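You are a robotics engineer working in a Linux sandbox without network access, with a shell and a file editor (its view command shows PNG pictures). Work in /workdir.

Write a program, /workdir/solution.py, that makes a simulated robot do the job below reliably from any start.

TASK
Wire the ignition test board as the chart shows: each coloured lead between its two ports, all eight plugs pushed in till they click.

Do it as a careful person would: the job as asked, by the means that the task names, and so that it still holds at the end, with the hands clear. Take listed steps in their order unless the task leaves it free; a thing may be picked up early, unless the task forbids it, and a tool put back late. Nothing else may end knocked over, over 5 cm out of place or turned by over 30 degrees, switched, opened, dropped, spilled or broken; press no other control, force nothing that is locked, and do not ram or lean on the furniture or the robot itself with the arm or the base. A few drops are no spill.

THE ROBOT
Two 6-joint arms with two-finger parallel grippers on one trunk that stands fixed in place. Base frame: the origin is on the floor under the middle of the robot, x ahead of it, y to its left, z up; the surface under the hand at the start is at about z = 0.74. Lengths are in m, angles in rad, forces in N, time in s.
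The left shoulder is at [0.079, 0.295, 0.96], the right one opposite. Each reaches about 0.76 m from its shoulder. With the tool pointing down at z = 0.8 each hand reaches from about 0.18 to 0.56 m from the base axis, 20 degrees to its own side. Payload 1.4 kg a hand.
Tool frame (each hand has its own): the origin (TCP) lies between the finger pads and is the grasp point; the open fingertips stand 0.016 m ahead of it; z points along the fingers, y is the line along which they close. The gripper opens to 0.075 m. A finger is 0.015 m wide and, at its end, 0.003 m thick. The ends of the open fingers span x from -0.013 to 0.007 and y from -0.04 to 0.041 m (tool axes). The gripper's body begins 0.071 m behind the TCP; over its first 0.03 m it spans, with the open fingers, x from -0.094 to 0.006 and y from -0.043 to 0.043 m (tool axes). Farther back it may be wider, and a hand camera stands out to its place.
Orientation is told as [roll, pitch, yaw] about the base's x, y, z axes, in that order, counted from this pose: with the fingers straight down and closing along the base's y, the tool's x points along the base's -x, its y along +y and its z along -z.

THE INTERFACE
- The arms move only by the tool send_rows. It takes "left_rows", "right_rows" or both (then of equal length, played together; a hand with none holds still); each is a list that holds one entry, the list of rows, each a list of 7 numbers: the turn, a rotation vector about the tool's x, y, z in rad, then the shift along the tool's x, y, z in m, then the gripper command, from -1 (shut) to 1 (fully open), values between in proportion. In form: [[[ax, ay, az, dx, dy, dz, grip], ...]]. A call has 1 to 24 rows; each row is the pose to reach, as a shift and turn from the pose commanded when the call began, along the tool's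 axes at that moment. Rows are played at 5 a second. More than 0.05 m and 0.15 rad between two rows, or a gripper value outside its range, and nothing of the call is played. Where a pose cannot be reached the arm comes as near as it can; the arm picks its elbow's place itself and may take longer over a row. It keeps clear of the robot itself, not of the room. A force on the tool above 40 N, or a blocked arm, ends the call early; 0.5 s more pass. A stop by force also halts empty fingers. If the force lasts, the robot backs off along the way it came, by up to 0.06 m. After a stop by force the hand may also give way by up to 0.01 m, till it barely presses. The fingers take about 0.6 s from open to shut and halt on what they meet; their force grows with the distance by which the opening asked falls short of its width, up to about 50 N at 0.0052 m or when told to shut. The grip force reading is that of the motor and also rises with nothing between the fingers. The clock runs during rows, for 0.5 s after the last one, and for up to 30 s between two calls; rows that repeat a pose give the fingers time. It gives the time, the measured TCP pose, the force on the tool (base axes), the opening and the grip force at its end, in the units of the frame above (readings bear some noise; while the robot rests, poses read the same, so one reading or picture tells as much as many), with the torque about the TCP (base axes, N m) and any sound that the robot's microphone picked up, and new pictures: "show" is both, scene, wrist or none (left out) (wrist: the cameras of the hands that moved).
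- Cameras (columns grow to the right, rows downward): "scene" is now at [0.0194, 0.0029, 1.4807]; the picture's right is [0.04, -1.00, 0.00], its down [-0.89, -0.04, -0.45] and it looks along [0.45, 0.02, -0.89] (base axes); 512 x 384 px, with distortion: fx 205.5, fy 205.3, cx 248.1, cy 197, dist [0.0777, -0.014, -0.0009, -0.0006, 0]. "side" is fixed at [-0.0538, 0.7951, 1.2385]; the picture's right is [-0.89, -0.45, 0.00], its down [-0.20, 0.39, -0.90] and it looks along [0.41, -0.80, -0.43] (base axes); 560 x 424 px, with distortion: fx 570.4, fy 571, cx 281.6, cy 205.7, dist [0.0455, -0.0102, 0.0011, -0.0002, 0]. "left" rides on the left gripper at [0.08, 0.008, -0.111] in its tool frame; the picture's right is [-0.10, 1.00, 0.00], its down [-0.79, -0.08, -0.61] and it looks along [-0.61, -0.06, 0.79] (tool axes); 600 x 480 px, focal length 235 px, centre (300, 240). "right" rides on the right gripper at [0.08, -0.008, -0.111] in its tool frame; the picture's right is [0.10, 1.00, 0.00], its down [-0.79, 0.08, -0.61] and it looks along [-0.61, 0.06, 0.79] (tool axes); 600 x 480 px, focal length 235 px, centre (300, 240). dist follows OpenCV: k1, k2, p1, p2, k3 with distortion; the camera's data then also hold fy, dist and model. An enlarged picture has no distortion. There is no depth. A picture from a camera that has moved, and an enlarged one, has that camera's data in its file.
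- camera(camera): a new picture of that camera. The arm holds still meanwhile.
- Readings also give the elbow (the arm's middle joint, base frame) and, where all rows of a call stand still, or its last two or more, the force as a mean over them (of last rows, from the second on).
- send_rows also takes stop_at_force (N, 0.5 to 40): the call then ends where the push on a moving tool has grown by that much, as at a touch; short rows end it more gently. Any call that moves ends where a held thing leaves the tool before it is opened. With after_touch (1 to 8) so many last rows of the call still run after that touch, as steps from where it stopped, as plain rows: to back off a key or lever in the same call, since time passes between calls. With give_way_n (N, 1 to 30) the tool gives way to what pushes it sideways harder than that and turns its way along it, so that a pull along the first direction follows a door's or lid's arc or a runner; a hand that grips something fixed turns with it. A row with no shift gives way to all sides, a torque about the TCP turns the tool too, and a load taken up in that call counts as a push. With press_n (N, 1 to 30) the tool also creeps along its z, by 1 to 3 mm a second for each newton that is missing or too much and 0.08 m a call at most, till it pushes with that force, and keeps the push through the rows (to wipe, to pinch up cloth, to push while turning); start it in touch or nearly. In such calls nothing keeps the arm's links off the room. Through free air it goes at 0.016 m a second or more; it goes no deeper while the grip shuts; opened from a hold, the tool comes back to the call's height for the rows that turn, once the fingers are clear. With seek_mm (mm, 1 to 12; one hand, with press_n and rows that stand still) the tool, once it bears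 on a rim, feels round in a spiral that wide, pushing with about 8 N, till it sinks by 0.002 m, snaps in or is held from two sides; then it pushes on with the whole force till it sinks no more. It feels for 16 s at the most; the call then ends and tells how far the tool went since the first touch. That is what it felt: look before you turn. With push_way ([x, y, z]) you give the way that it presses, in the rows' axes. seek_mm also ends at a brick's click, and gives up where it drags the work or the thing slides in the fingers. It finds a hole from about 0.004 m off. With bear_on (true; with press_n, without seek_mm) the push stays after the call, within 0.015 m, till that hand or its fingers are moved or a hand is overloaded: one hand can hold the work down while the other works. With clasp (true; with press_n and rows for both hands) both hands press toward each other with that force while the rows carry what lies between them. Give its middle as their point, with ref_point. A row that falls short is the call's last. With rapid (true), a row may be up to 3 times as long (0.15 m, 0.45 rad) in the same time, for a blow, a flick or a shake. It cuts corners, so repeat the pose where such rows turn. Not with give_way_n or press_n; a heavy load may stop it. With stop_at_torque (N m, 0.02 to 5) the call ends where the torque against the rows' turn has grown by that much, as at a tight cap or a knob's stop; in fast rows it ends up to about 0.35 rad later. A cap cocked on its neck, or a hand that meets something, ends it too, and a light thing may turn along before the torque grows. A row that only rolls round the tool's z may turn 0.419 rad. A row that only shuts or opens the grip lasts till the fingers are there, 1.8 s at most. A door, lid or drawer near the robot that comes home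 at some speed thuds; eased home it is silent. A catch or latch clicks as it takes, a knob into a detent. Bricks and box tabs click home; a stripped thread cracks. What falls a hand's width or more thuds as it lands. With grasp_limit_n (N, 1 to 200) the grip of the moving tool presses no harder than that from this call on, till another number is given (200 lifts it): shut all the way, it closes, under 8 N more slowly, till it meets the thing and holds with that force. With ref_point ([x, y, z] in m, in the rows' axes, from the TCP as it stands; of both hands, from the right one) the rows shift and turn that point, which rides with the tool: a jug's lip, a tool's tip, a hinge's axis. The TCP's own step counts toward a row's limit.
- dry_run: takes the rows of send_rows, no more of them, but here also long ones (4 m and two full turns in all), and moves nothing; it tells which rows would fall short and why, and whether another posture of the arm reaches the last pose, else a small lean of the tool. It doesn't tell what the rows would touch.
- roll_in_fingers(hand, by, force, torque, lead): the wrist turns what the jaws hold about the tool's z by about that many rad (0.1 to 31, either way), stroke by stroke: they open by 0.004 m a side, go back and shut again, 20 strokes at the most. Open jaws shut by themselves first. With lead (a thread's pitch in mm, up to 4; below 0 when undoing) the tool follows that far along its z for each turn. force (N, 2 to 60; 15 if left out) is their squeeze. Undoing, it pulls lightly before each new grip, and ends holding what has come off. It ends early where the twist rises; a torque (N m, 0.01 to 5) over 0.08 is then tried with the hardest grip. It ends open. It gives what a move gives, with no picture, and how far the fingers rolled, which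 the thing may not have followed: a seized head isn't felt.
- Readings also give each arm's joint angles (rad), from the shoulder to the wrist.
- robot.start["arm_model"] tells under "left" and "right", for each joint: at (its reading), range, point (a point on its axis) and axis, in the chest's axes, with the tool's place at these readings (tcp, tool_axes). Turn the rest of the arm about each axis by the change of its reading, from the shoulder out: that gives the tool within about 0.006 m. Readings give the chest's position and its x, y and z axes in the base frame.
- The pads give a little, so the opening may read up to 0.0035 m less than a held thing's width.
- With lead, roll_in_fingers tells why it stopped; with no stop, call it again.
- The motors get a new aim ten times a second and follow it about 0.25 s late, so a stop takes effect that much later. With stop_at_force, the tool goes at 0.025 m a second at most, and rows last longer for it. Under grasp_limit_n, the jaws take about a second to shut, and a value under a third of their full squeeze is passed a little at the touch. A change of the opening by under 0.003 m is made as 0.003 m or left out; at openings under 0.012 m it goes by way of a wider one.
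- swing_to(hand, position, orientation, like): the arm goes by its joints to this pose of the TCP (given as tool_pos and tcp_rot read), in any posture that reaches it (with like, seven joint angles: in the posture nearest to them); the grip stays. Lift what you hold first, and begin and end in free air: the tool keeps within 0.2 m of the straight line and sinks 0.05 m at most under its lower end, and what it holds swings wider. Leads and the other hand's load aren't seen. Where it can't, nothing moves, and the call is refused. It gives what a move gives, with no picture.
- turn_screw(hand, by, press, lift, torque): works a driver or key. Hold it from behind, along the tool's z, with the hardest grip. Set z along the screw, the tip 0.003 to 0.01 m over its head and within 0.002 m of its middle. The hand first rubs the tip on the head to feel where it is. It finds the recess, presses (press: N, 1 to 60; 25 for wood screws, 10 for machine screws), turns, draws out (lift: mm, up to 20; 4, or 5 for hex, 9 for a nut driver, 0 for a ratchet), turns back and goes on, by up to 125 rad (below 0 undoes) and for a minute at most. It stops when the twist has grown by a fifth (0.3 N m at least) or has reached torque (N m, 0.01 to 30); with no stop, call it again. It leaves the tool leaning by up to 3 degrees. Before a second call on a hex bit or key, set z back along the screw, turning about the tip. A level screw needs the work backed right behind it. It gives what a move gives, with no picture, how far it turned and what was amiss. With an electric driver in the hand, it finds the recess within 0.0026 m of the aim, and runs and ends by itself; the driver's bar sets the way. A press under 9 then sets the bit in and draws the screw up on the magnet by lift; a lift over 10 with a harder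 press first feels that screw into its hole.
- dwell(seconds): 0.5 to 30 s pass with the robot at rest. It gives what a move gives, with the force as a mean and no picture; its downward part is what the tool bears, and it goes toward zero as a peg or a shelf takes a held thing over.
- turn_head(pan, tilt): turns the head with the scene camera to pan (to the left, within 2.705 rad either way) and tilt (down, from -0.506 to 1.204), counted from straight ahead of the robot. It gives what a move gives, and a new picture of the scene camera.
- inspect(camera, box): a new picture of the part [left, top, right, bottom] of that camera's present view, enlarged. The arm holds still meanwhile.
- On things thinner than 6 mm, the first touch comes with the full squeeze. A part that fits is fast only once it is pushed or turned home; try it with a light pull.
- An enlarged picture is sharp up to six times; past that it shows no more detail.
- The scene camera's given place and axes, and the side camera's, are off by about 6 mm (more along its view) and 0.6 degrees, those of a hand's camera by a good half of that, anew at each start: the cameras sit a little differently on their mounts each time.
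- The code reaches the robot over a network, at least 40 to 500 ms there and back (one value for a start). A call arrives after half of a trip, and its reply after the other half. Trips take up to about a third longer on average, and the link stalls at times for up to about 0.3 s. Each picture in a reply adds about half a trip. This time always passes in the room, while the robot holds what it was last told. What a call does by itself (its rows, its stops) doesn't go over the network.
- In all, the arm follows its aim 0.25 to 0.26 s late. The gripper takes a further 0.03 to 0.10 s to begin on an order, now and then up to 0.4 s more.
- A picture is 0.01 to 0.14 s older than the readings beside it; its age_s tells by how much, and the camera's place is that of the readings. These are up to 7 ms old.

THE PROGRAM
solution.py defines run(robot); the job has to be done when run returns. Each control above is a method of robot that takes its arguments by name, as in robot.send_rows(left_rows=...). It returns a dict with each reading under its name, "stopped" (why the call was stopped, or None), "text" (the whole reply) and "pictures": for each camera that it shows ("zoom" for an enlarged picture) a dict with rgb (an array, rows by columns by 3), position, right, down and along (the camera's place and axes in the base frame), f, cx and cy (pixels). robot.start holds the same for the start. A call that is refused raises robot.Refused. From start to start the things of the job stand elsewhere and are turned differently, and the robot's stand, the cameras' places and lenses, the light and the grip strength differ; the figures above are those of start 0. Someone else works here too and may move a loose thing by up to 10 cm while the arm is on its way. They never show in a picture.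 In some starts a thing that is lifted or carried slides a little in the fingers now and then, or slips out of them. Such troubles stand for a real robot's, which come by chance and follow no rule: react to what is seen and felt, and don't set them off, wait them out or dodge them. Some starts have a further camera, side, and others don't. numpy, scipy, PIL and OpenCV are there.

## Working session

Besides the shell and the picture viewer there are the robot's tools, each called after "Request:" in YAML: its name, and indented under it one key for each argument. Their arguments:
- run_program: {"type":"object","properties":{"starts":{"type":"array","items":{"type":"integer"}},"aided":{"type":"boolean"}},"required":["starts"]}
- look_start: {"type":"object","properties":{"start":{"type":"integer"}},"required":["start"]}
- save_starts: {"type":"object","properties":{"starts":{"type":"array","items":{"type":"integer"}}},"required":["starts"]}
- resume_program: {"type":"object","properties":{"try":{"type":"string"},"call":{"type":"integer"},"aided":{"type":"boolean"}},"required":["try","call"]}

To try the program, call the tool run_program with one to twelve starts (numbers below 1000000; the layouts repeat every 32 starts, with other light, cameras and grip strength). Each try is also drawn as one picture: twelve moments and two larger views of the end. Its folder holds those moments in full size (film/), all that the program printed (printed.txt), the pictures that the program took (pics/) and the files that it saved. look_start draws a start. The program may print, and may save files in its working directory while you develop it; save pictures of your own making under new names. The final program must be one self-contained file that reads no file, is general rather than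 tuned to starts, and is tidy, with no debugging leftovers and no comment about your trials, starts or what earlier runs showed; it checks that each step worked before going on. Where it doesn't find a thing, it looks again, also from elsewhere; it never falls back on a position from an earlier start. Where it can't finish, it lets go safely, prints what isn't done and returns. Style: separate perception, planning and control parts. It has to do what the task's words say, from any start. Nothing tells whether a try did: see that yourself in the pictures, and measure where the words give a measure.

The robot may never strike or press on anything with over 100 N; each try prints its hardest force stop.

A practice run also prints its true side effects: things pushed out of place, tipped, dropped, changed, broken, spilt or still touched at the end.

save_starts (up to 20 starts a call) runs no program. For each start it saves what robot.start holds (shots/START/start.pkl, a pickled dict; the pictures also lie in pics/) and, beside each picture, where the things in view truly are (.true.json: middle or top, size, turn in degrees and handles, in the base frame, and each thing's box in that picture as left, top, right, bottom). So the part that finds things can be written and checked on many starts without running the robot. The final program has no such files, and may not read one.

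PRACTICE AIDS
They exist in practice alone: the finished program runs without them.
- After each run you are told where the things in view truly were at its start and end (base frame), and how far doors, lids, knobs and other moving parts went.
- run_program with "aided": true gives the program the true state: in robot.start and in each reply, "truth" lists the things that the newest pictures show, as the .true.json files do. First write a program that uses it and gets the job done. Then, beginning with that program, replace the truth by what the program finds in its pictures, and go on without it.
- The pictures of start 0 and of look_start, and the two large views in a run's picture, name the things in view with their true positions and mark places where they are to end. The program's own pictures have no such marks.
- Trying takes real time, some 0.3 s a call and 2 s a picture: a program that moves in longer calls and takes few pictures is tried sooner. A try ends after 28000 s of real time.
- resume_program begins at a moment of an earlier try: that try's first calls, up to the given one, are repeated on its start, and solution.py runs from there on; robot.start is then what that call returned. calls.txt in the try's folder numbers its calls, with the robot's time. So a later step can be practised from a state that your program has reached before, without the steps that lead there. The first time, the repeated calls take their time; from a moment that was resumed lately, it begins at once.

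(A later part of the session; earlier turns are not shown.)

```bash
cd /workdir && cat src/c_plug.py && cat dev/harness.py dev/build.sh dev/sum.sh dev/ed.py dev/pics.py
```

```text
# ---- Plugs ---------------------------------------------------------------------------

# Probes round a plug's outline, in mm: ahead of its face, to the side, and beyond the
# rim that shows when it is seen aslant.  Those inside should bear its colour.
PROBES_INSIDE = np.array(
    [(s, t, 0) for s in (-1.5, -6, -12, -18, -22.5) for t in (-4.8, -2.4, 0, 2.4, 4.8)]
    + [(-1.2, t, 4.5) for t in (-2.5, 2.5)] + [(s, 0, 0) for s in (-27, -30, -33, -36, -39, -42)])
PROBES_OUTSIDE = np.array(
    [(s, t, 0) for s in (-2, -7, -12, -17, -22) for t in (-7.3, 7.3)]
    + [(s, t, 5.5) for s in (1.4, 4) for t in (-3.5, 3.5)] + [(s, 0, 6) for s in (17, 20)]
    + [(s, t, -3) for s in (-29, -35) for t in (-5.5, 5.5)])
PLAN_STEP = 0.7 * MM


def pointing(heading, dip):
    return np.stack([np.cos(dip) * np.cos(heading), np.cos(dip) * np.sin(heading), -np.sin(dip)], -1)


def resting_height(dip):
    """The height of a plug's middle when it lies on its body or leans on its pin."""
    half = BODY_LENGTH / 2
    return np.maximum(BODY_RADIUS * np.cos(dip) + half * np.abs(np.sin(dip)), (half + PIN_LENGTH) * np.sin(dip))


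def colour_scores(view, tint, middles, axes):
    """How well plugs with these middles and axes cover the coloured pixels, up to 1."""
    rays = unit(middles - view.eye)
    sideways = unit(np.cross(axes, rays))
    beyond = np.cross(rays, sideways) * np.abs((axes * rays).sum(1, keepdims=True))
    ways = np.stack([axes, sideways, beyond], 1) * MM
    faces = (middles + axes * BODY_LENGTH / 2)[:, None]
    inside, outside = (view.sample(tint, faces + probes @ ways).mean(1)
                       for probes in (PROBES_INSIDE, PROBES_OUTSIDE))
    return inside - outside


def match_colour(view, colour, middle, spread, distance_cost, headings, dips):
    """The plug near this middle that best explains the coloured pixels, and its score.

    spread holds the uncertainty across and along the line of sight; distance_cost(middles,
    dips) tells what speaks against a place.
    """
    tint = cv2.GaussianBlur(view.tint(colour), (0, 0), max(0.5, 0.6 * MM * view.pixels_per_metre(middle)))
    ray = unit(middle - view.eye)
    ways = np.array([*across(ray), ray])

    def rate(trials):
        middles = middle + trials[:, :3] @ ways
        scores = colour_scores(view, tint, middles, pointing(trials[:, 3], trials[:, 4]))
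        return scores - distance_cost(middles, trials[:, 4]) - 0.2 * ramp(-trials[:, 4], 0.05, 0.5)

    random = np.random.default_rng(0)
    trials = np.c_[random.normal(size=(4000, 3)) * (spread[0], spread[0], spread[1]),
                   random.uniform(*headings, 4000), random.uniform(*dips, 4000)]
    jitter = np.array([1.5 * MM, 1.5 * MM, spread[1] / 2, 0.15, 0.2])
    for _ in range(12):
        elite = trials[np.argsort(-rate(trials))[:25]]
        trials = np.r_[elite, np.repeat(elite, 16, 0) + random.normal(size=(400, 5)) * jitter]
        jitter *= 0.8
    best = elite[:1]
    axis = pointing(*best[0, 3:])
    return Plug(middle + best[0, :3] @ ways + axis * BODY_LENGTH / 2, axis), rate(best)[0]


def thick_spots(mask):
    """The cells in the middle of each blob that is about as thick as a plug's body."""
    depth = cv2.distanceTransform(mask, cv2.DIST_L2, 5) * PLAN_STEP
    count, labels, stats, middles = cv2.connectedComponentsWithStats((depth > 3.9 * MM).astype(np.uint8))
    return [np.round(middles[k, ::-1]).astype(int) for k in range(1, count)
            if 4 < stats[k, cv2.CC_STAT_AREA] and depth[labels == k].max() < 11 * MM]


Sighting = namedtuple("Sighting", "plug score strand crowding")


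def find_plugs(views, board, colour, plan, flat):
    """The plugs of a colour that lie within this plan of the table, the likeliest first.

    flat tells that they are expected to lie level.  Plugs joined by a stretch of cable
    that nothing covers have the same strand.
    """
    mask = (np.max([view.sample(view.tint(colour), plan) for view in views], 0) > 0.5).astype(np.uint8)
    if colour == "white":
        mask[board.ground(plan) > TABLE_Z] = 0
    strands = cv2.connectedComponents(mask)[1]
    sightings = []
    for cell in thick_spots(mask):
        spot = plan[tuple(cell)]
        view = clearest(views, spot)
        middle = view.on_level(view.project(spot), board.ground(spot) + 0.011)

        def afloat(middles, dips):
            lift = middles[:, 2] - board.ground(middles) - resting_height(dips)
            return 0.05 * np.log1p((lift / 0.004) ** 2) + (0.2 if flat else 0.01) * np.abs(dips)

        plug, score = match_colour(view, colour, middle, (1.5 * MM, 6 * MM), afloat, (-np.pi, np.pi), (-0.1, 1.3))
        if score > 0.45:
            sightings.append(Sighting(plug, score, strands[tuple(cell)], crowding(views, plug, colour)))
    sightings.sort(key=lambda s: -s.score)
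    return [s for k, s in enumerate(sightings)
            if all(np.linalg.norm(s.plug.middle - t.plug.middle) > 0.03 for t in sightings[:k])]


def plug_outline(view, plug, held):
    """Points on the plug's outline in this view, their normals in the picture and weights."""
    angles = np.linspace(0, 2 * np.pi, 72, endpoint=False)[:, None]
    first, second = across(plug.axis)
    ring = np.cos(angles) * first + np.sin(angles) * second
    hulls = []
    for part in PLUG_PARTS:
        points = (plug.at(part[:, :1])[:, None] + part[:, 1, None, None] * ring).reshape(-1, 3)
        pixels = view.project(points).astype(np.float32)
        order = cv2.convexHull(pixels, clockwise=False, returnPoints=False)[:, 0]
        hulls.append((points[np.r_[order, order[0]]], pixels[np.r_[order, order[0]]]))
    gap = max(0.7 * MM * view.pixels_per_metre(plug.face), 1.0)
    outline = []
    for k, (points, pixels) in enumerate(hulls):
        length = np.r_[0, np.cumsum(np.linalg.norm(np.diff(pixels, axis=0), axis=1))]
        stations = np.arange(0, length[-1], gap)

        def along(values, ahead=0.0):
            return np.stack([np.interp((stations + ahead) % length[-1], length, v) for v in values.T], -1)

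        free = np.ones(len(stations), bool)
        for _, other in hulls[:k] + hulls[k + 1:]:
            free &= [cv2.pointPolygonTest(other, (float(u), float(v)), True) < -gap / 2 for u, v in along(pixels)]
        normals = unit(along(pixels, 0.3 * gap) - along(pixels, -0.3 * gap)) @ [[0, -1], [1, 0]]
        outline.append((along(points)[free], normals[free], np.full(free.sum(), 0.6 if k == 0 else 1.0)))
    points, normals, weights = (np.concatenate(values) for values in zip(*outline))
    if held:
        offsets = points - plug.face
        aside = np.abs(offsets @ unit(np.cross(plug.axis, plug.face - view.eye)))
        weights = weights * ((offsets @ plug.axis > -6 * MM) | (aside < 4.2 * MM))
    return points[weights > 0], normals[weights > 0], weights[weights > 0]


def nearest_edges(image, pixels, normals, reach):
    """Along each normal, the offset of the clearest edge within reach, and its contrast."""
    offsets = np.arange(-reach - 1, reach + 1.01, 0.5)
    probes = (pixels[:, None] + offsets[:, None] * normals[:, None] - 0.5).astype(np.float32)
    values = cv2.remap(image, probes[..., 0], probes[..., 1], cv2.INTER_LINEAR, borderMode=cv2.BORDER_REPLICATE)
    contrast, offsets = np.linalg.norm(values[:, 2:] - values[:, :-2], axis=-1), offsets[1:-1]
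    before, here, after = contrast[:, :-2], contrast[:, 1:-1], contrast[:, 2:]
    merit = here * np.exp(-0.5 * (offsets[1:-1] / reach) ** 2) * (here >= before) * (here >= after)
    best = np.arange(len(pixels)), merit.argmax(1)
    bend = np.minimum(before[best] - 2 * here[best] + after[best], -1e-6)
    between = np.clip(0.5 * (before[best] - after[best]) / bend, -1, 1)
    return offsets[1:-1][best[1]] + 0.5 * between, here[best] * (merit[best] > 0)


def match_edges(view, plug, doubts, held=False, reaches=(2.0, 1.2, 0.7, 0.4, 0.3)):
    """Fit the plug's outline to the picture's edges; also gives the share that lies on one.

    doubts(plug) tells, in standard deviations, how far a fit is from what else is known.
    """
    image = cv2.GaussianBlur(view.rgb, (0, 0), 0.9)
    for reach in reaches:
        start, scale = plug, view.pixels_per_metre(plug.face) * MM
        points, normals, weights = plug_outline(view, start, held)
        pixels = view.project(points)
        offsets, contrast = nearest_edges(image, pixels, normals, max(reach * scale, 2.0))
        edges = pixels + offsets[:, None] * normals
        weights = weights * ramp(contrast, 2.5, 12) * ((pixels > 3) & (pixels < view.size - 3)).all(1)
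        ways, floor = np.array(across(start.axis)), 0.08 + 0.3 / scale

        def motion(x):
            return twist(np.r_[x[:2] @ ways, x[2:]], start.face)

        def misses(x):
            return ((view.project(apply(motion(x), points)) - edges) * normals).sum(1) / scale

        def misfit(x, trust):
            return np.r_[misses(x) * trust, doubts(start.moved(motion(x)))]

        change = np.zeros(5)
        for k in range(6):
            spread = max(reach / 2 / 1.5 ** k, floor)
            trust = weights / (1 + (misses(change) / spread) ** 2) / (2 * spread)
            now = misfit(change, trust)
            slopes = np.stack([(misfit(change + h, trust) - now) / 1e-6 for h in np.eye(5) * 1e-6], 1)
            change = change - np.linalg.lstsq(slopes, now, rcond=None)[0]
        plug = start.moved(motion(change))
    return plug, np.mean((np.abs(misses(change)) < 2 * floor) & (weights > 0.15))


def measure_plug(view, colour, guess, spread, slack):
    """The plug near a guess in a hand camera's enlarged picture, or None.

    spread is the guess's uncertainty across and along the line of sight, slack in angle.
    """
    ray = unit(guess.middle - view.eye)
    heading, dip = np.arctan2(guess.axis[1], guess.axis[0]), np.arcsin(-guess.axis[2])
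    swing = min(slack / max(np.cos(dip), 0.1), np.pi)

    def astray(middles, _):
        return 0.03 * np.log1p(((middles - guess.middle) @ ray / spread[1]) ** 2)

    def doubts(plug):
        return np.r_[(plug.middle - guess.middle) @ ray / spread[1], (plug.axis - guess.axis) / slack,
                     (plug.middle - guess.middle) / 0.05]

    found, score = match_colour(view, colour, guess.middle, spread, astray,
                                (heading - swing, heading + swing), (dip - slack, dip + slack))
    if score < 0.35:
        found = guess
    flat = unit(found.axis - ray * (found.axis @ ray))
    axes = [found.axis] + [unit(flat + ray * (guess.axis @ ray + lean)) for lean in (-slack / 2, slack / 2)]
    fits = [match_edges(view, Plug(found.middle + axis * BODY_LENGTH / 2, axis), doubts) for axis in axes]
    plug, share = max(fits, key=lambda fit: fit[1])
    return plug if share > (0.4 if score > 0.35 else 0.6) else None


def measure_held(view, guess):
    """The plug between the fingers and the share of its outline found, all in the tool frame."""
    def doubts(plug):
        return np.r_[plug.grip[1] / 0.001, plug.axis[1] / 0.03,
                     (plug.grip - guess.grip) / 0.003, (plug.axis - guess.axis) / 0.12]

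    best = match_edges(view, guess, doubts, True, (1.0, 0.6, 0.4, 0.3))
    for slide, swivel in ((0, 0), (3, 0), (-3, 0), (0, 0.25), (0, -0.25), (6, 0), (-6, 0), (9, 0)):
        if best[1] > 0.75:
            break
        start = guess.moved(twist(np.r_[0, swivel, 0, slide * MM * guess.axis], guess.grip))
        best = max(best, match_edges(view, start, doubts, True), key=lambda fit: fit[1])
    return best


def crowding(views, plug, colour):
    """From 0 to 1, how far other leads lie where the fingers would come down by this plug."""
    sideways = unit(np.cross(UP, plug.axis))
    zone = grid(np.arange(-45, -10) * MM, np.r_[-15:-6, 7:16] * MM)[..., :2] @ [plug.axis, sideways] + plug.face
    clearance = zone[..., 2] - AXIS_WITHIN_HEEL - TABLE_Z
    zone[..., 2] = TABLE_Z + 0.003
    view = clearest(views, plug.face)
    others = np.max([view.sample(view.tint(other), zone) for other in COLOURS if other != colour], 0)
    return ramp(np.mean(others * (clearance < 0.005)), 0.01, 0.08)


def stands_in(view, colour, hole):
    """Whether a plug of this colour stands upright in this hole."""
    aside = unit(np.cross(UP, hole - view.eye))
    body = grid(np.arange(2, 22) * MM, np.arange(-3, 4) * MM)[..., :2] @ [UP, aside] + hole
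    if colour != "white":
        return view.sample(view.tint(colour), body).mean() > 0.5
    return match_edges(view, Plug(hole, -UP), lambda plug: np.r_[
        (plug.face - hole) / 0.0005, (plug.axis + UP) / 0.02], reaches=(0.7, 0.4))[1] > 0.45


# ---- The hand's own fingers ----------------------------------------------------------

def toes(opening):
    return TOE + np.outer([-1, 1], [0, opening / 2 + 1.2 * MM, 0])


def measure_fingers(view, opening):
    """How far the open fingers' toes are from where the camera should see them, or None."""
    tips, seen = toes(opening), []
    window = grid(*[np.arange(-100, 101) * 0.1 * MM] * 2)[..., :2] @ [-USUAL_HOLD.axis, [0, 1, 0]]
    for tip in tips:
        image = cv2.GaussianBlur(view.sample(view.grey, tip + window), (0, 0), 1.5)
        back, finger = np.median(image[:10]), np.percentile(image[-20:], 10)
        _, labels = cv2.connectedComponents((image < (back + finger) / 2).astype(np.uint8))
        if back < finger + 25 or not labels[-1].any():
            return None
        rows, cols = np.nonzero(labels == np.bincount(labels[-1][labels[-1] > 0]).argmax())
        if not 10 < rows.min() < 185:
            return None
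        seen.append(view.project(tip + window[rows.min(), int(round(cols[rows < rows.min() + 10].mean()))]))
    fit = least_squares(lambda x: (view.project(tips + x) - seen).ravel(), np.zeros(3))
    return fit.x if np.abs(fit.fun).max() < 5 and np.linalg.norm(fit.x) < 0.014 else None




# ---- dev harness ----
import pickle as _pk, glob as _glob, time as _time, traceback as _tb, os as _os
def _pack(r):
    r=dict(r); r['pictures']={k:{**p,'rgb':cv2.imencode('.png',np.asarray(p['rgb'],np.uint8),[cv2.IMWRITE_PNG_COMPRESSION,1])[1]} for k,p in r.get('pictures',{}).items()}; return r
def _unpack(r):
    r=dict(r); r['pictures']={k:{**p,'rgb':cv2.imdecode(p['rgb'],1)} for k,p in r.get('pictures',{}).items()}; return r
class Ended(BaseException): pass
class Proxy:
    def __init__(s,robot,old=None,upto=0,limit=10**9):
        s.robot,s.old,s.upto,s.limit=robot,old,upto,limit
        s.log=[old[0] if old else ('start',{},_pack(robot.start))]; s.start=_unpack(s.log[0][2]); s.last=s.start
        s.Refused=robot.Refused if robot else type('Refused',(Exception,),{})
    def __getattr__(s,name):
        def call(**kw):
            n=len(s.log)
            if n<=s.upto and n<len(s.old):
                assert s.old[n][0]==name,(n,s.old[n][0],name); s.log.append(s.old[n]); r=_unpack(s.old[n][2])
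            else:
                if s.robot is None or n>s.limit: raise Ended()
                r=getattr(s.robot,name)(**kw); s.log.append((name,kw,_pack(r)))
            s.last=r
            if name=='send_rows':
                x=[l for l in r['text'].split('\n') if l.strip() and not l.startswith(('left_','right_','chest','head pan','t:','left joints','right joints','stops so'))]
                if x: T('TXT',x)
            return r
        return call
PX=None; TR=[]; VERBOSE=False
def T(*a):
    s=f'{len(PX.log)-1:3d} '+' '.join(str(x) for x in a); TR.append(s)
    if VERBOSE: print(s)
def _n(v,k=1e3,d=1): return '['+' '.join(f'{x*k:.{d}f}' for x in np.ravel(v))+']'
def _truth(colour,near):
    t=[x for x in PX.last.get('truth',[]) if x['name'].startswith(colour) and 'plug' in x['name']]
    if not t or JOB.board is None: return ''
    o=JOB.board.frame[:3,3]; true=np.round((o-[.4335,.065,.78])/.05)*.05+[.4335,.065,.78]
    p=JOB.board.local(near)+true; x=min(t,key=lambda x:np.linalg.norm(x['centre']-p))
    return f"truth-err{_n(p-x['centre'])} dip{90-x['tilt']}"
def _wrap(owner,name,after):
    f=owner[name] if isinstance(owner,dict) else getattr(owner,name)
    def g(*a,**k):
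        r=f(*a,**k); after(r,*a,**k); return r
    if isinstance(owner,dict): owner[name]=g
    else: setattr(owner,name,g)
_G=globals(); JOB=None; ST={}
def _setjob(r,job,robot):
    global JOB; JOB=job
_wrap(Job,'__init__',_setjob)
def _pl(p): return f"{_n(JOB.board.local(p.middle))} hd{np.degrees(np.arctan2(p.axis[1],p.axis[0])):.0f} dip{np.degrees(np.arcsin(-p.axis[2])):.0f}"
_wrap(_G,'measure_fingers',lambda r,*a:T('fingers',None if r is None else _n(r)))
def _choose(r,job,loose):
    ST.update(move=r,tr=None); T('CHOOSE t=%.0f'%ST.get('t',0),r.hand,r.colour,r.port,round(r.cost,2),_pl(r.plug),_truth(r.colour,r.plug.at(-.006)),_gr(r.grasp,r.plug),'crowd',[round(float(s.crowding),1) for v in loose.values() for s in v])
def _gr(g,p): return 'lean%.0f roll%.0f c%.1f'%(np.degrees(g.held.lean),np.degrees(np.arctan2(np.cross(UP,g.side)@p.axis,UP@g.side)),g.cost)
_wrap(Job,'choose',_choose)
_wrap(Transfer,'__init__',lambda r,s,*a:ST.update(tr=s))
_wrap(Transfer,'replan',lambda r,s,p:T(' replan',_gr(s.move.grasp,p)))
_wrap(Planner,'resting_place',lambda r,*a:T('REST',_n(JOB.board.local(r[:3,3])),_n(r[:3,0],1,2)))
_wrap(_G,'match_edges',lambda r,*a,**k:ST.update(share=max(r[1],ST.get('share',0))))
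_wrap(_G,'stands_in',lambda r,v,c,h:T(' stands',c,r,round(ST.pop('share',0),2)) if c=='white' or not r else None)
def _mp(r,view,colour,guess,*a):
    sh=ST.pop('share',0); ST.setdefault('fits',[]).append((len(PX.log)-1,view,r or guess,False)) if VERBOSE else None
    if r is None: return T('plug None',round(sh,2))
    tr=ST['tr']; h=tr.move.grasp.held; m=apply(inverse(tr.arm.tool),r.grip)-h.grip
    T(' plug',_pl(r),f'sh{sh:.2f}',_truth(colour,r.at(-.006)),'miss',_n([m@h.axis,m[1],m@h.camera_side]))
_wrap(_G,'measure_plug',_mp)
def _mh(r,view,*a):
    ST.pop('share',0); arm=ST['tr'].arm; h=r[0]
    ST.setdefault('fits',[]).append((len(PX.log)-1,view,h,True)) if VERBOSE else None
    T(' held out%.1f deep%.1f y%.1f lean%.1f yaw%.1f'%((h.face-TOE)@h.axis*1e3,(h.face-HEEL)@h.camera_side*1e3,h.grip[1]*1e3,np.degrees(h.lean),57.3*h.axis[1]),f'sh{r[1]:.2f} w{arm.width*1e3:.1f}',_truth(ST['move'].colour,h.moved(arm.tool).at(-.006)))
_wrap(_G,'measure_held',_mh)
def _loc(r,arm,board,rough):
    s=''; tr=ST.get('tr')
    if tr and tr.held is not None and tr.side is not None:
        p=tr.plug; o=p.tip-board.ports[tr.move.port]; sd=tr.side
        s=f"tip{_n([o@sd,o@np.cross(UP,sd),o[2]])} tilt{_n(p.axis[:2],57.3)}"
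    if rough or not r: s+=f" err{_n(arm.tool[:3,3]-arm.chain.tool_at(arm.angles)[:3,3])}{_n(turn_vector(arm.error[:3,:3]),57.3)}"
    T(' loc' if r else ' NOLOC',s)
_wrap(Arm,'locate',_loc)
_wrap(Arm,'press',lambda r,arm,rest,force,*a:T(' press %.0f'%-force[2],PX.last[arm.hand+'_ft_force'],_n(arm.tool[:3,3]-rest[:3,3])))
_wrap(Arm,'_play',lambda r,*a:ST.update(t=PX.last['t']))
_wrap(Arm,'grip',lambda r,arm,o:T(' grip',o,arm.width))
_co=Transfer.clear_off
def _clear(self):
    import sys
    if isinstance(sys.exc_info()[1],Ended): return
    return _co(self)
Transfer.clear_off=_clear
_si=Setback.__init__
def _sb(self,*a): Exception.__init__(self,*a); T('SETBACK',*a)
Setback.__init__=_sb
_run=run
def load_log(tag): return _pk.load(open(sorted(_glob.glob(f'/workdir/runs/'+(tag.replace('.','_start') if '.' in tag else tag+'*')+'/log2.pkl'))[0],'rb'))
def run(robot,resume=RESUME,limit=LIMIT):
    global PX
    PX=Proxy(robot,load_log(resume[0]),resume[1],limit) if resume else Proxy(robot,limit=limit)
    try: _run(PX)
    except Ended: T('ended')
    except Exception: T(_tb.format_exc()[-500:] if "Setback" not in _tb.format_exc()[-200:] else "gave up"); print(TR[-1][-150:])
    finally:
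        if robot is not None:
            _pk.dump(PX.log,open('log2.pkl','wb')); open('trace.txt','w').write('\n'.join(TR)+'\n')
#!/bin/bash
# build.sh final | build.sh dev [RESUME] [LIMIT]
cd /workdir
if [ "$1" = final ]; then cat src/*.py > solution.py; else
(cat src/*.py; echo; echo "RESUME=${2:-None}; LIMIT=${3:-10**9}"; cat dev/harness.py) > solution.py; fi
python3 -c "import ast;ast.parse(open('/workdir/solution.py').read())"
#!/bin/bash
# sum.sh RUN : short summary of traces
for d in /workdir/runs/$1*; do [ -f $d/trace.txt ] || continue; echo "== $(basename $d)"; 
grep -E "CHOOSE" $d/trace.txt | awk '{printf "%s:%s-%s-%s ",$1,substr($4,1,1),substr($5,1,1),$6} END{print ""}'
grep -E "SETBACK|NOLOC|None 0|fingers None|TXT|Error|REST|stands.*False" $d/trace.txt | grep -v "heard: snap" | cut -c1-${2:-130}; done
def sub(f,a,b):
    f='/workdir/'+f; s=open(f).read(); assert s.count(a)==1,(f,a,s.count(a)); open(f,'w').write(s.replace(a,b))
def between(f,a,b,new):
    f='/workdir/'+f; s=open(f).read(); assert s.count(a)==1,(f,a,s.count(a)); i=s.index(a); j=s.index(b,i+1) if b else len(s); open(f,'w').write(s[:i]+new+s[j:])
import sys; sys.path.insert(0,'/workdir'); sys.path.insert(0,'/workdir/dev')
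import solution as S, numpy as np, cv2
from sheet import sheet
out=[]; args=[a for a in sys.argv[1:] if ':' in a]; rest=[int(a) for a in sys.argv[1:] if ':' not in a]+[3,420][len(sys.argv)-1-len(args):]
for a in args:
    tag,want=a.split(':'); L=S.load_log(tag)
    out+=[(f'{tag} {n} {k}',p['rgb']) for n in map(int,want.split(',')) for k,p in S._unpack(L[n][2])['pictures'].items()]
sheet(out,'/workdir/dev/out.png',*rest[:2])
```

```bash
cd /workdir && cat src/b_board.py
```

```text
# ======================================================================================
# Perception
# ======================================================================================

class View:
    """A picture and the camera that took it."""

    def __init__(self, picture):
        axes = np.c_[picture["right"], picture["down"], picture["along"]]
        self.pose = pose(Rotation.from_matrix(axes).as_matrix(), picture["position"])
        self.rgb = np.asarray(picture["rgb"], np.float32)
        self.grey = self.rgb.mean(-1)
        self.size = np.array(self.grey.shape[::-1])
        self.focal = np.array([picture["f"], picture.get("fy") or picture["f"]], float)
        self.centre = np.array([picture["cx"], picture["cy"]], float)
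        self.distortion = picture.get("dist")
        self._tints = {}

    @property
    def eye(self):
        return self.pose[:3, 3]

    def moved(self, frame):
        view = copy.copy(self)
        view.pose = frame @ self.pose
        return view

    def tint(self, colour):
        if colour not in self._tints:
            self._tints[colour] = colour_map(self.rgb, colour)
        return self._tints[colour]

    def depth(self, points):
        return (points - self.eye) @ self.pose[:3, 2]

    def pixels_per_metre(self, point):
        return self.focal[0] / max(self.depth(point), 0.03)

    def project(self, points):
        local = (points - self.eye) @ self.pose[:3, :3]
        flat = local[..., :2] / np.maximum(local[..., 2:], 1e-3)
        if self.distortion is not None:
            k1, k2, p1, p2, k3 = self.distortion
            x, y = flat[..., :1], flat[..., 1:]
            r2 = np.minimum(x * x + y * y, 4.0)
            flat = flat * (1 + r2 * (k1 + r2 * (k2 + r2 * k3))) + np.concatenate(
                [2 * p1 * x * y + p2 * (r2 + 2 * x * x), p1 * (r2 + 2 * y * y) + 2 * p2 * x * y], -1)
        return flat * self.focal + self.centre

    def ray(self, pixel):
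        return unit(self.pose[:3, :3] @ np.r_[(pixel - self.centre) / self.focal, 1.0])

    def on_level(self, pixel, z):
        ray = self.ray(pixel)
        return self.eye + ray * (z - self.eye[2]) / ray[2]

    def border(self, point):
        """How many pixels inside the picture a point shows."""
        pixel = self.project(point)
        return min(*pixel, *(self.size - pixel))

    def sample(self, image, points, quality=cv2.INTER_LINEAR):
        """The image's values at a two-dimensional array of points; zero outside it."""
        pixels = np.clip(self.project(points) - 0.5, -9, 9999).astype(np.float32)
        return cv2.remap(image, pixels[..., 0], pixels[..., 1], quality)

    def box(self, points, most=6.0):
        """The part of the picture to enlarge so that it shows all these points."""
        pixels = self.project(np.reshape(points, (-1, 3)))
        low, high = pixels.min(0), pixels.max(0)
        size = self.size * np.clip(((high - low) / self.size).max(), 1 / most, 1)
        corner = np.clip((low + high - size) / 2, 0, self.size - size)
        return [float(v) for v in (*corner, *(corner + size))]


def best_index(scores):
    return np.array(np.unravel_index(np.argmax(scores), scores.shape))


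def summit(scores):
    """The best score's place as (column, row), between pixels; None at the edge."""
    row, col = best_index(scores)
    if not (0 < row < scores.shape[0] - 1 and 0 < col < scores.shape[1] - 1):
        return None
    w = scores[row - 1:row + 2, col - 1:col + 2].astype(float)
    mixed = (w[2, 2] + w[0, 0] - w[0, 2] - w[2, 0]) / 4
    curve = np.array([[w[1, 2] + w[1, 0] - 2 * w[1, 1], mixed],
                      [mixed, w[2, 1] + w[0, 1] - 2 * w[1, 1]]])
    if np.linalg.det(curve) <= 0:
        return None
    slope = np.array([w[1, 2] - w[1, 0], w[2, 1] - w[0, 1]]) / 2
    return np.array([col, row]) - np.clip(np.linalg.solve(curve, slope), -1, 1)


# ---- The board -----------------------------------------------------------------------

def board_frame(x, y, yaw):
    return pose(turn(yaw * UP), [x, y, TABLE_Z + PORT_HEIGHT])


def spot_board(view):
    """The board's rough frame, from its black unit on its pale plate; None if unseen."""
    step = 4 * MM
    xs, ys = np.arange(0.15, 0.95, step), np.arange(-0.7, 0.7, step)
    local = grid(np.arange(-0.085, 0.17, step), np.arange(-0.26, 0.26, step))
    model = np.where(local[..., 0] < PLATE_FRONT - 0.008, 0.4, 1.0).astype(np.float32)
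    model[(np.abs(local[..., 0] - 0.038) < 0.057) & (np.abs(local[..., 1]) < 0.094)] = 0
    best_score, best = 0.6, None
    for yaw in np.radians(np.arange(-30, 31, 3)):
        plan = grid(xs, ys, TABLE_Z + PORT_HEIGHT - 0.01) @ turn(yaw * UP).T
        scores = cv2.matchTemplate(view.sample(view.grey, plan), model, cv2.TM_CCOEFF_NORMED)
        if scores.max() > best_score:
            origin = plan[tuple(best_index(scores))] - turn(yaw * UP) @ local[0, 0]
            best_score, best = scores.max(), board_frame(*origin[:2], yaw)
    return best


def hole_scores(view, frame, name, reach, step):
    """How much each place round a port's nominal one looks like its open hole."""
    radius = np.linalg.norm(grid(*[np.arange(-12, 13) * step] * 2), axis=-1)
    model = ramp(radius, 1.5 * MM, 2.6 * MM)
    if name.isdigit():
        model = model * (1 - ramp(radius, 2.6 * MM, 3.7 * MM))
    offsets = np.arange(-reach - 12, reach + 13) * step
    image = view.sample(view.grey, apply(frame, grid(offsets, PORT_Y[name] + offsets)), cv2.INTER_CUBIC)
    return cv2.matchTemplate(image, model.astype(np.float32), cv2.TM_CCOEFF_NORMED)


def clearest(views, point):
    return max(views, key=lambda view: view.border(point))


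def find_holes(views, frame):
    """For each port whose hole is seen, the view that shows it and its pixel there."""
    step, reach, slack = 0.5 * MM, 70, 20
    owner = {name: clearest(views, apply(frame, [0, y, 0])) for name, y in PORT_Y.items()}
    scores = {name: hole_scores(owner[name], frame, name, reach, step) for name in PORT_Y}
    spread = {name: cv2.dilate(s, np.ones((7, 19))) for name, s in scores.items()}
    options = []
    for slant in np.radians(np.arange(-2.4, 2.5, 0.6)):
        skew = {name: int(round(slant * y / step)) for name, y in PORT_Y.items()}
        total = sum(np.roll(spread[name], -skew[name], 0) for name in PORT_Y)[slack:-slack, slack:-slack]
        options.append((total.max(), best_index(total) + slack, skew))
    _, (row, col), skew = max(options, key=lambda option: option[0])
    holes = {}
    for name, y in PORT_Y.items():
        top, left = max(row + skew[name] - 7, 0), col - 13
        window = scores[name][top:top + 15, left:left + 27]
        peak = summit(window)
        if peak is not None and window.max() > 0.6:
            offset = (peak[::-1] + (top, left) - reach) * step
            holes[name] = owner[name], owner[name].project(apply(frame, [offset[0], y + offset[1], 0]))
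    return holes


Landmark = namedtuple("Landmark", "middle corners image")


class Board:
    """The test board: its place, its ports and the look of its printing."""

    def __init__(self, views, rough):
        holes = find_holes(views, rough)
        if len(holes) < len(PORT_Y):
            raise Setback("the board's ports were not all seen")
        eye = views[0].eye

        def misfit(x):
            error, frame = twist(x[3:], eye), board_frame(*x[:3])
            misses = [view.moved(error).project(apply(frame, [0, PORT_Y[name], 0])) - pixel
                      for name, (view, pixel) in holes.items()]
            return np.r_[np.ravel(misses) / 0.4, x[3:6] / 0.008, x[6:] / 0.007]

        fit = least_squares(misfit, np.r_[rough[:2, 3], turn_vector(rough[:3, :3])[2], np.zeros(6)])
        if np.abs(fit.fun).max() > 5:
            raise Setback("the board's ports do not line up")
        self.frame = board_frame(*fit.x[:3])
        self.scene_error = twist(fit.x[3:], eye)
        self.top = self.frame[2, 3]
        self.seated = set()
        self.ports = {name: view.moved(self.scene_error).on_level(pixel, self.top)
                      for name, (view, pixel) in holes.items()}
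        views = [view.moved(self.scene_error) for view in views]
        patches = [(0, y, 0, 0.008, 0.010) for y in PORT_Y.values()]
        patches += [(LETTER_X, y, 0, 0.0115, 0.014) for y in PORT_Y.values()]
        patches += [(LABEL_X, y, PLATE_HEIGHT - PORT_HEIGHT, 0.0095, 0.017) for y in LABEL_Y]
        self.landmarks = [self._landmark(views, *patch) for patch in patches]

    def _landmark(self, views, x, y, z, half_x, half_y):
        xs, ys = (np.linspace(-half, half, int(half / (0.15 * MM))) for half in (half_x, half_y))
        points = self.point(grid(x + xs, y + ys, z))
        view = clearest(views, self.point([x, y, z]))
        return Landmark(self.point([x, y, z]), points[[0, 0, -1, -1], [0, -1, -1, 0]],
                        view.sample(view.grey, points, cv2.INTER_CUBIC))

    def point(self, local):
        return apply(self.frame, local)

    def local(self, points):
        return apply(inverse(self.frame), points)

    def ground(self, points):
        """The height of the table, the plate or the port blocks under these points."""
        x, y, _ = np.moveaxis(self.local(points), -1, 0)
        on_plate = (x > PLATE_FRONT) & (x < PLATE_BACK) & (np.abs(y) < PLATE_SIDE)
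        blocks = (np.abs(y) < 0.094) & (x < 0.093)
        for port_y in PORT_Y.values():
            blocks = blocks | ((np.abs(y - port_y) < 0.021) & (x < 0.034))
        return TABLE_Z + np.where(blocks & (x > BLOCK_FRONT), PORT_HEIGHT, on_plate * PLATE_HEIGHT)


def landmark_scores(view, landmark, reach):
    """Correlation of a landmark with the view, for shifts up to reach; None if unseen."""
    corners = view.project(landmark.corners) - 0.5
    if view.depth(landmark.corners).min() < 0.04 or cv2.contourArea(corners.astype(np.float32)) < 50:
        return None
    low, high = np.floor(corners.min(0)).astype(int), np.ceil(corners.max(0)).astype(int) + 1
    first, last = np.maximum(low - reach, 0), np.minimum(high + reach, view.size)
    if (last - first < high - low + 2).any():
        return None
    rows, cols = landmark.image.shape
    warp = cv2.getPerspectiveTransform(
        np.float32([[0, 0], [cols - 1, 0], [cols - 1, rows - 1], [0, rows - 1]]),
        np.float32((corners - low + 0.5) * 3 - 0.5))
    size = tuple(int(v) for v in high - low)
    model, inside = (
        cv2.resize(cv2.warpPerspective(image, warp, (3 * size[0], 3 * size[1]), borderMode=mode),
                   size, interpolation=cv2.INTER_AREA)
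        for image, mode in ((landmark.image, cv2.BORDER_REPLICATE),
                            (np.ones_like(landmark.image), cv2.BORDER_CONSTANT)))
    inside = (inside > 0.9).astype(np.float32)
    count = inside.sum()
    if count < 30:
        return None
    model = (model - (model * inside).sum() / count) * inside
    image = view.grey[first[1]:last[1], first[0]:last[0]]
    image = image - image.mean()
    total, squares = (cv2.matchTemplate(v, inside, cv2.TM_CCORR) for v in (image, image * image))
    contrast = np.sqrt(np.maximum(squares - total ** 2 / count, 0) + 9 * count)
    found = cv2.matchTemplate(image, model / np.linalg.norm(model), cv2.TM_CCORR) / contrast
    scores = np.zeros((2 * reach + 1, 2 * reach + 1), np.float32)
    left, top = first - low + reach
    scores[top:top + found.shape[0], left:left + found.shape[1]] = found
    return scores


def common_shift(view, board, reach):
    """The small turn of the camera that best brings the landmarks onto the picture."""
    maps = [landmark_scores(view, landmark, reach) for landmark in board.landmarks]
    votes = [cv2.dilate(ramp(m, 0.55, 1), np.ones((13, 13))) for m in maps if m is not None]
    if not votes:
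        return np.zeros(3)
    down, right = (best_index(cv2.GaussianBlur(sum(votes), (0, 0), 3)) - reach) / view.focal[0]
    return view.pose[:3, :3] @ np.array([down, -right, 0]) * 0.8


def register(view, board, rough):
    """The motion that puts a hand camera where the board shows it to be, or None."""
    change = np.zeros(6)
    if rough:
        change[:3] = common_shift(view, board, 56)
    stages = [(22, 4.0), (12, 2.0)] * rough + [(9, 1.2), (4, 0.6), (3, 0.4)]
    for reach, spread in stages:
        placed, points, pixels = view.moved(twist(change, view.eye)), [], []
        for landmark in board.landmarks:
            scores = landmark_scores(placed, landmark, reach)
            peak = None if scores is None or scores.max() < 0.65 else summit(scores)
            if peak is not None:
                points.append(landmark.middle)
                pixels.append(placed.project(landmark.middle) + peak - reach)
        if len(points) < 4:
            return None
        points, pixels = np.array(points), np.array(pixels)

        def misses(x):
            return view.moved(twist(x, view.eye)).project(points) - pixels

        for scale in (3 * spread, 1.5 * spread, spread):
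            weights = 1 / scale / (1 + (misses(change) ** 2).sum(1, keepdims=True) / (2 * scale) ** 2)
            change = least_squares(
                lambda x: np.r_[(misses(x) * weights).ravel(), x[:3] / 0.06, x[3:] / 0.012],
                change, method="lm").x
    agreeing = (np.linalg.norm(misses(change), axis=1) < 1.0).sum()
    if agreeing < max(6, 0.6 * len(points)) or np.linalg.norm(change[3:]) > 0.05:
        return None
    return twist(change, view.eye)


# ---- Colours and the chart -----------------------------------------------------------

def colour_map(rgb, colour):
    """From 0 to 1, how much each pixel looks like a lead of this colour."""
    r, g, b = np.moveaxis(cv2.GaussianBlur(rgb, (0, 0), 0.7), -1, 0)
    if colour == "red":
        return ramp((r - np.maximum(g, b)) / (r + 20), 0.2, 0.42) * ramp((g - b) / (r + 20), 0.3, 0.18)
    if colour == "green":
        return ramp((g - np.maximum(r, b)) / (g + 20), 0.04, 0.2)
    if colour == "yellow":
        return ramp((np.minimum(r, g) - b) / (g + 20), 0.3, 0.52) * ramp(g / (r + 1), 0.6, 0.72)
    mat = (b > 1.2 * r) & (b > g) & (b > 35)
    level = np.median(g[mat]) if mat.mean() > 0.03 else 0.5 * np.percentile(g, 95)
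    least, most = np.minimum(np.minimum(r, g), b), np.maximum(np.maximum(r, g), b)
    return ramp(least / level, 1.1, 1.55) * ramp(least / (most + 1), 0.62, 0.76)


def square_chart(view):
    """The wiring diagram seen square on, with its black box at a fixed place."""
    light = view.rgb.max(-1)
    dark = (light < 0.48 * np.percentile(light, 85)).astype(np.uint8)
    solid = cv2.morphologyEx(cv2.morphologyEx(dark, cv2.MORPH_OPEN, np.ones((3, 3))),
                             cv2.MORPH_CLOSE, np.ones((5, 5)))
    for outline in cv2.findContours(solid, cv2.RETR_LIST, cv2.CHAIN_APPROX_NONE)[0]:
        hull = cv2.convexHull(outline)[:, 0]
        left, top, width, height = cv2.boundingRect(hull)
        if min(left, top, *(view.size - (left + width, top + height))) < 3:
            continue
        if width < view.size[0] / 8 or not 1.1 < width / height < 2.6:
            continue
        corners = [hull[np.argmax(hull @ way)] for way in ([-1, -1], [1, -1], [1, 1], [-1, 1])]
        warp = cv2.getPerspectiveTransform(np.float32(corners),
                                           np.float32([[220, 0], [420, 0], [420, 150], [220, 150]]))
        yield cv2.warpPerspective(view.rgb, warp, (640, 200), flags=cv2.INTER_CUBIC)


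def port_columns(chart):
    """The columns of the diagram's large port letters, from left to right."""
    grey = chart.mean(-1)
    ink = grey < 0.55 * np.percentile(grey, 80)
    ink[:, 224:416] = ~ink[:, 224:416]
    ink[:, 212:224] = ink[:, 416:426] = False
    strokes = cv2.morphologyEx(ink[48:120].astype(np.uint8), cv2.MORPH_OPEN, np.ones((3, 3)))
    _, _, stats, _ = cv2.connectedComponentsWithStats(strokes)
    columns = np.sort([left + width // 2 for left, top, width, height, _ in stats[1:]
                       if top > 0 and top + height < 72 and height > 25 and 12 < width < 45])
    return [*columns[columns < 220][-3:], *columns[(columns > 220) & (columns < 420)], *columns[columns > 420][:2]]


def wire_colour(strip):
    """The colour of the drawn wire that runs down through this strip, or None."""
    for colour in ("red", "yellow", "green"):
        if colour_map(strip, colour).mean() > 0.08:
            return colour
    shade = strip.mean((0, 2))
    return "white" if shade.min() < 0.85 * np.median(shade) else None


def read_chart(view):
    """For each wired port, the colour that the chart gives it."""
    for chart in square_chart(view):
        columns = port_columns(chart)
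        if len(columns) == len(PORT_Y):
            wires = {name: wire_colour(chart[162:182, max(col - 17, 0):col + 18])
                     for name, col in zip(PORT_Y, columns)}
            if all(list(wires.values()).count(colour) == 2 for colour in COLOURS):
                return {name: colour for name, colour in wires.items() if colour}
    raise Setback("the chart could not be read")
```

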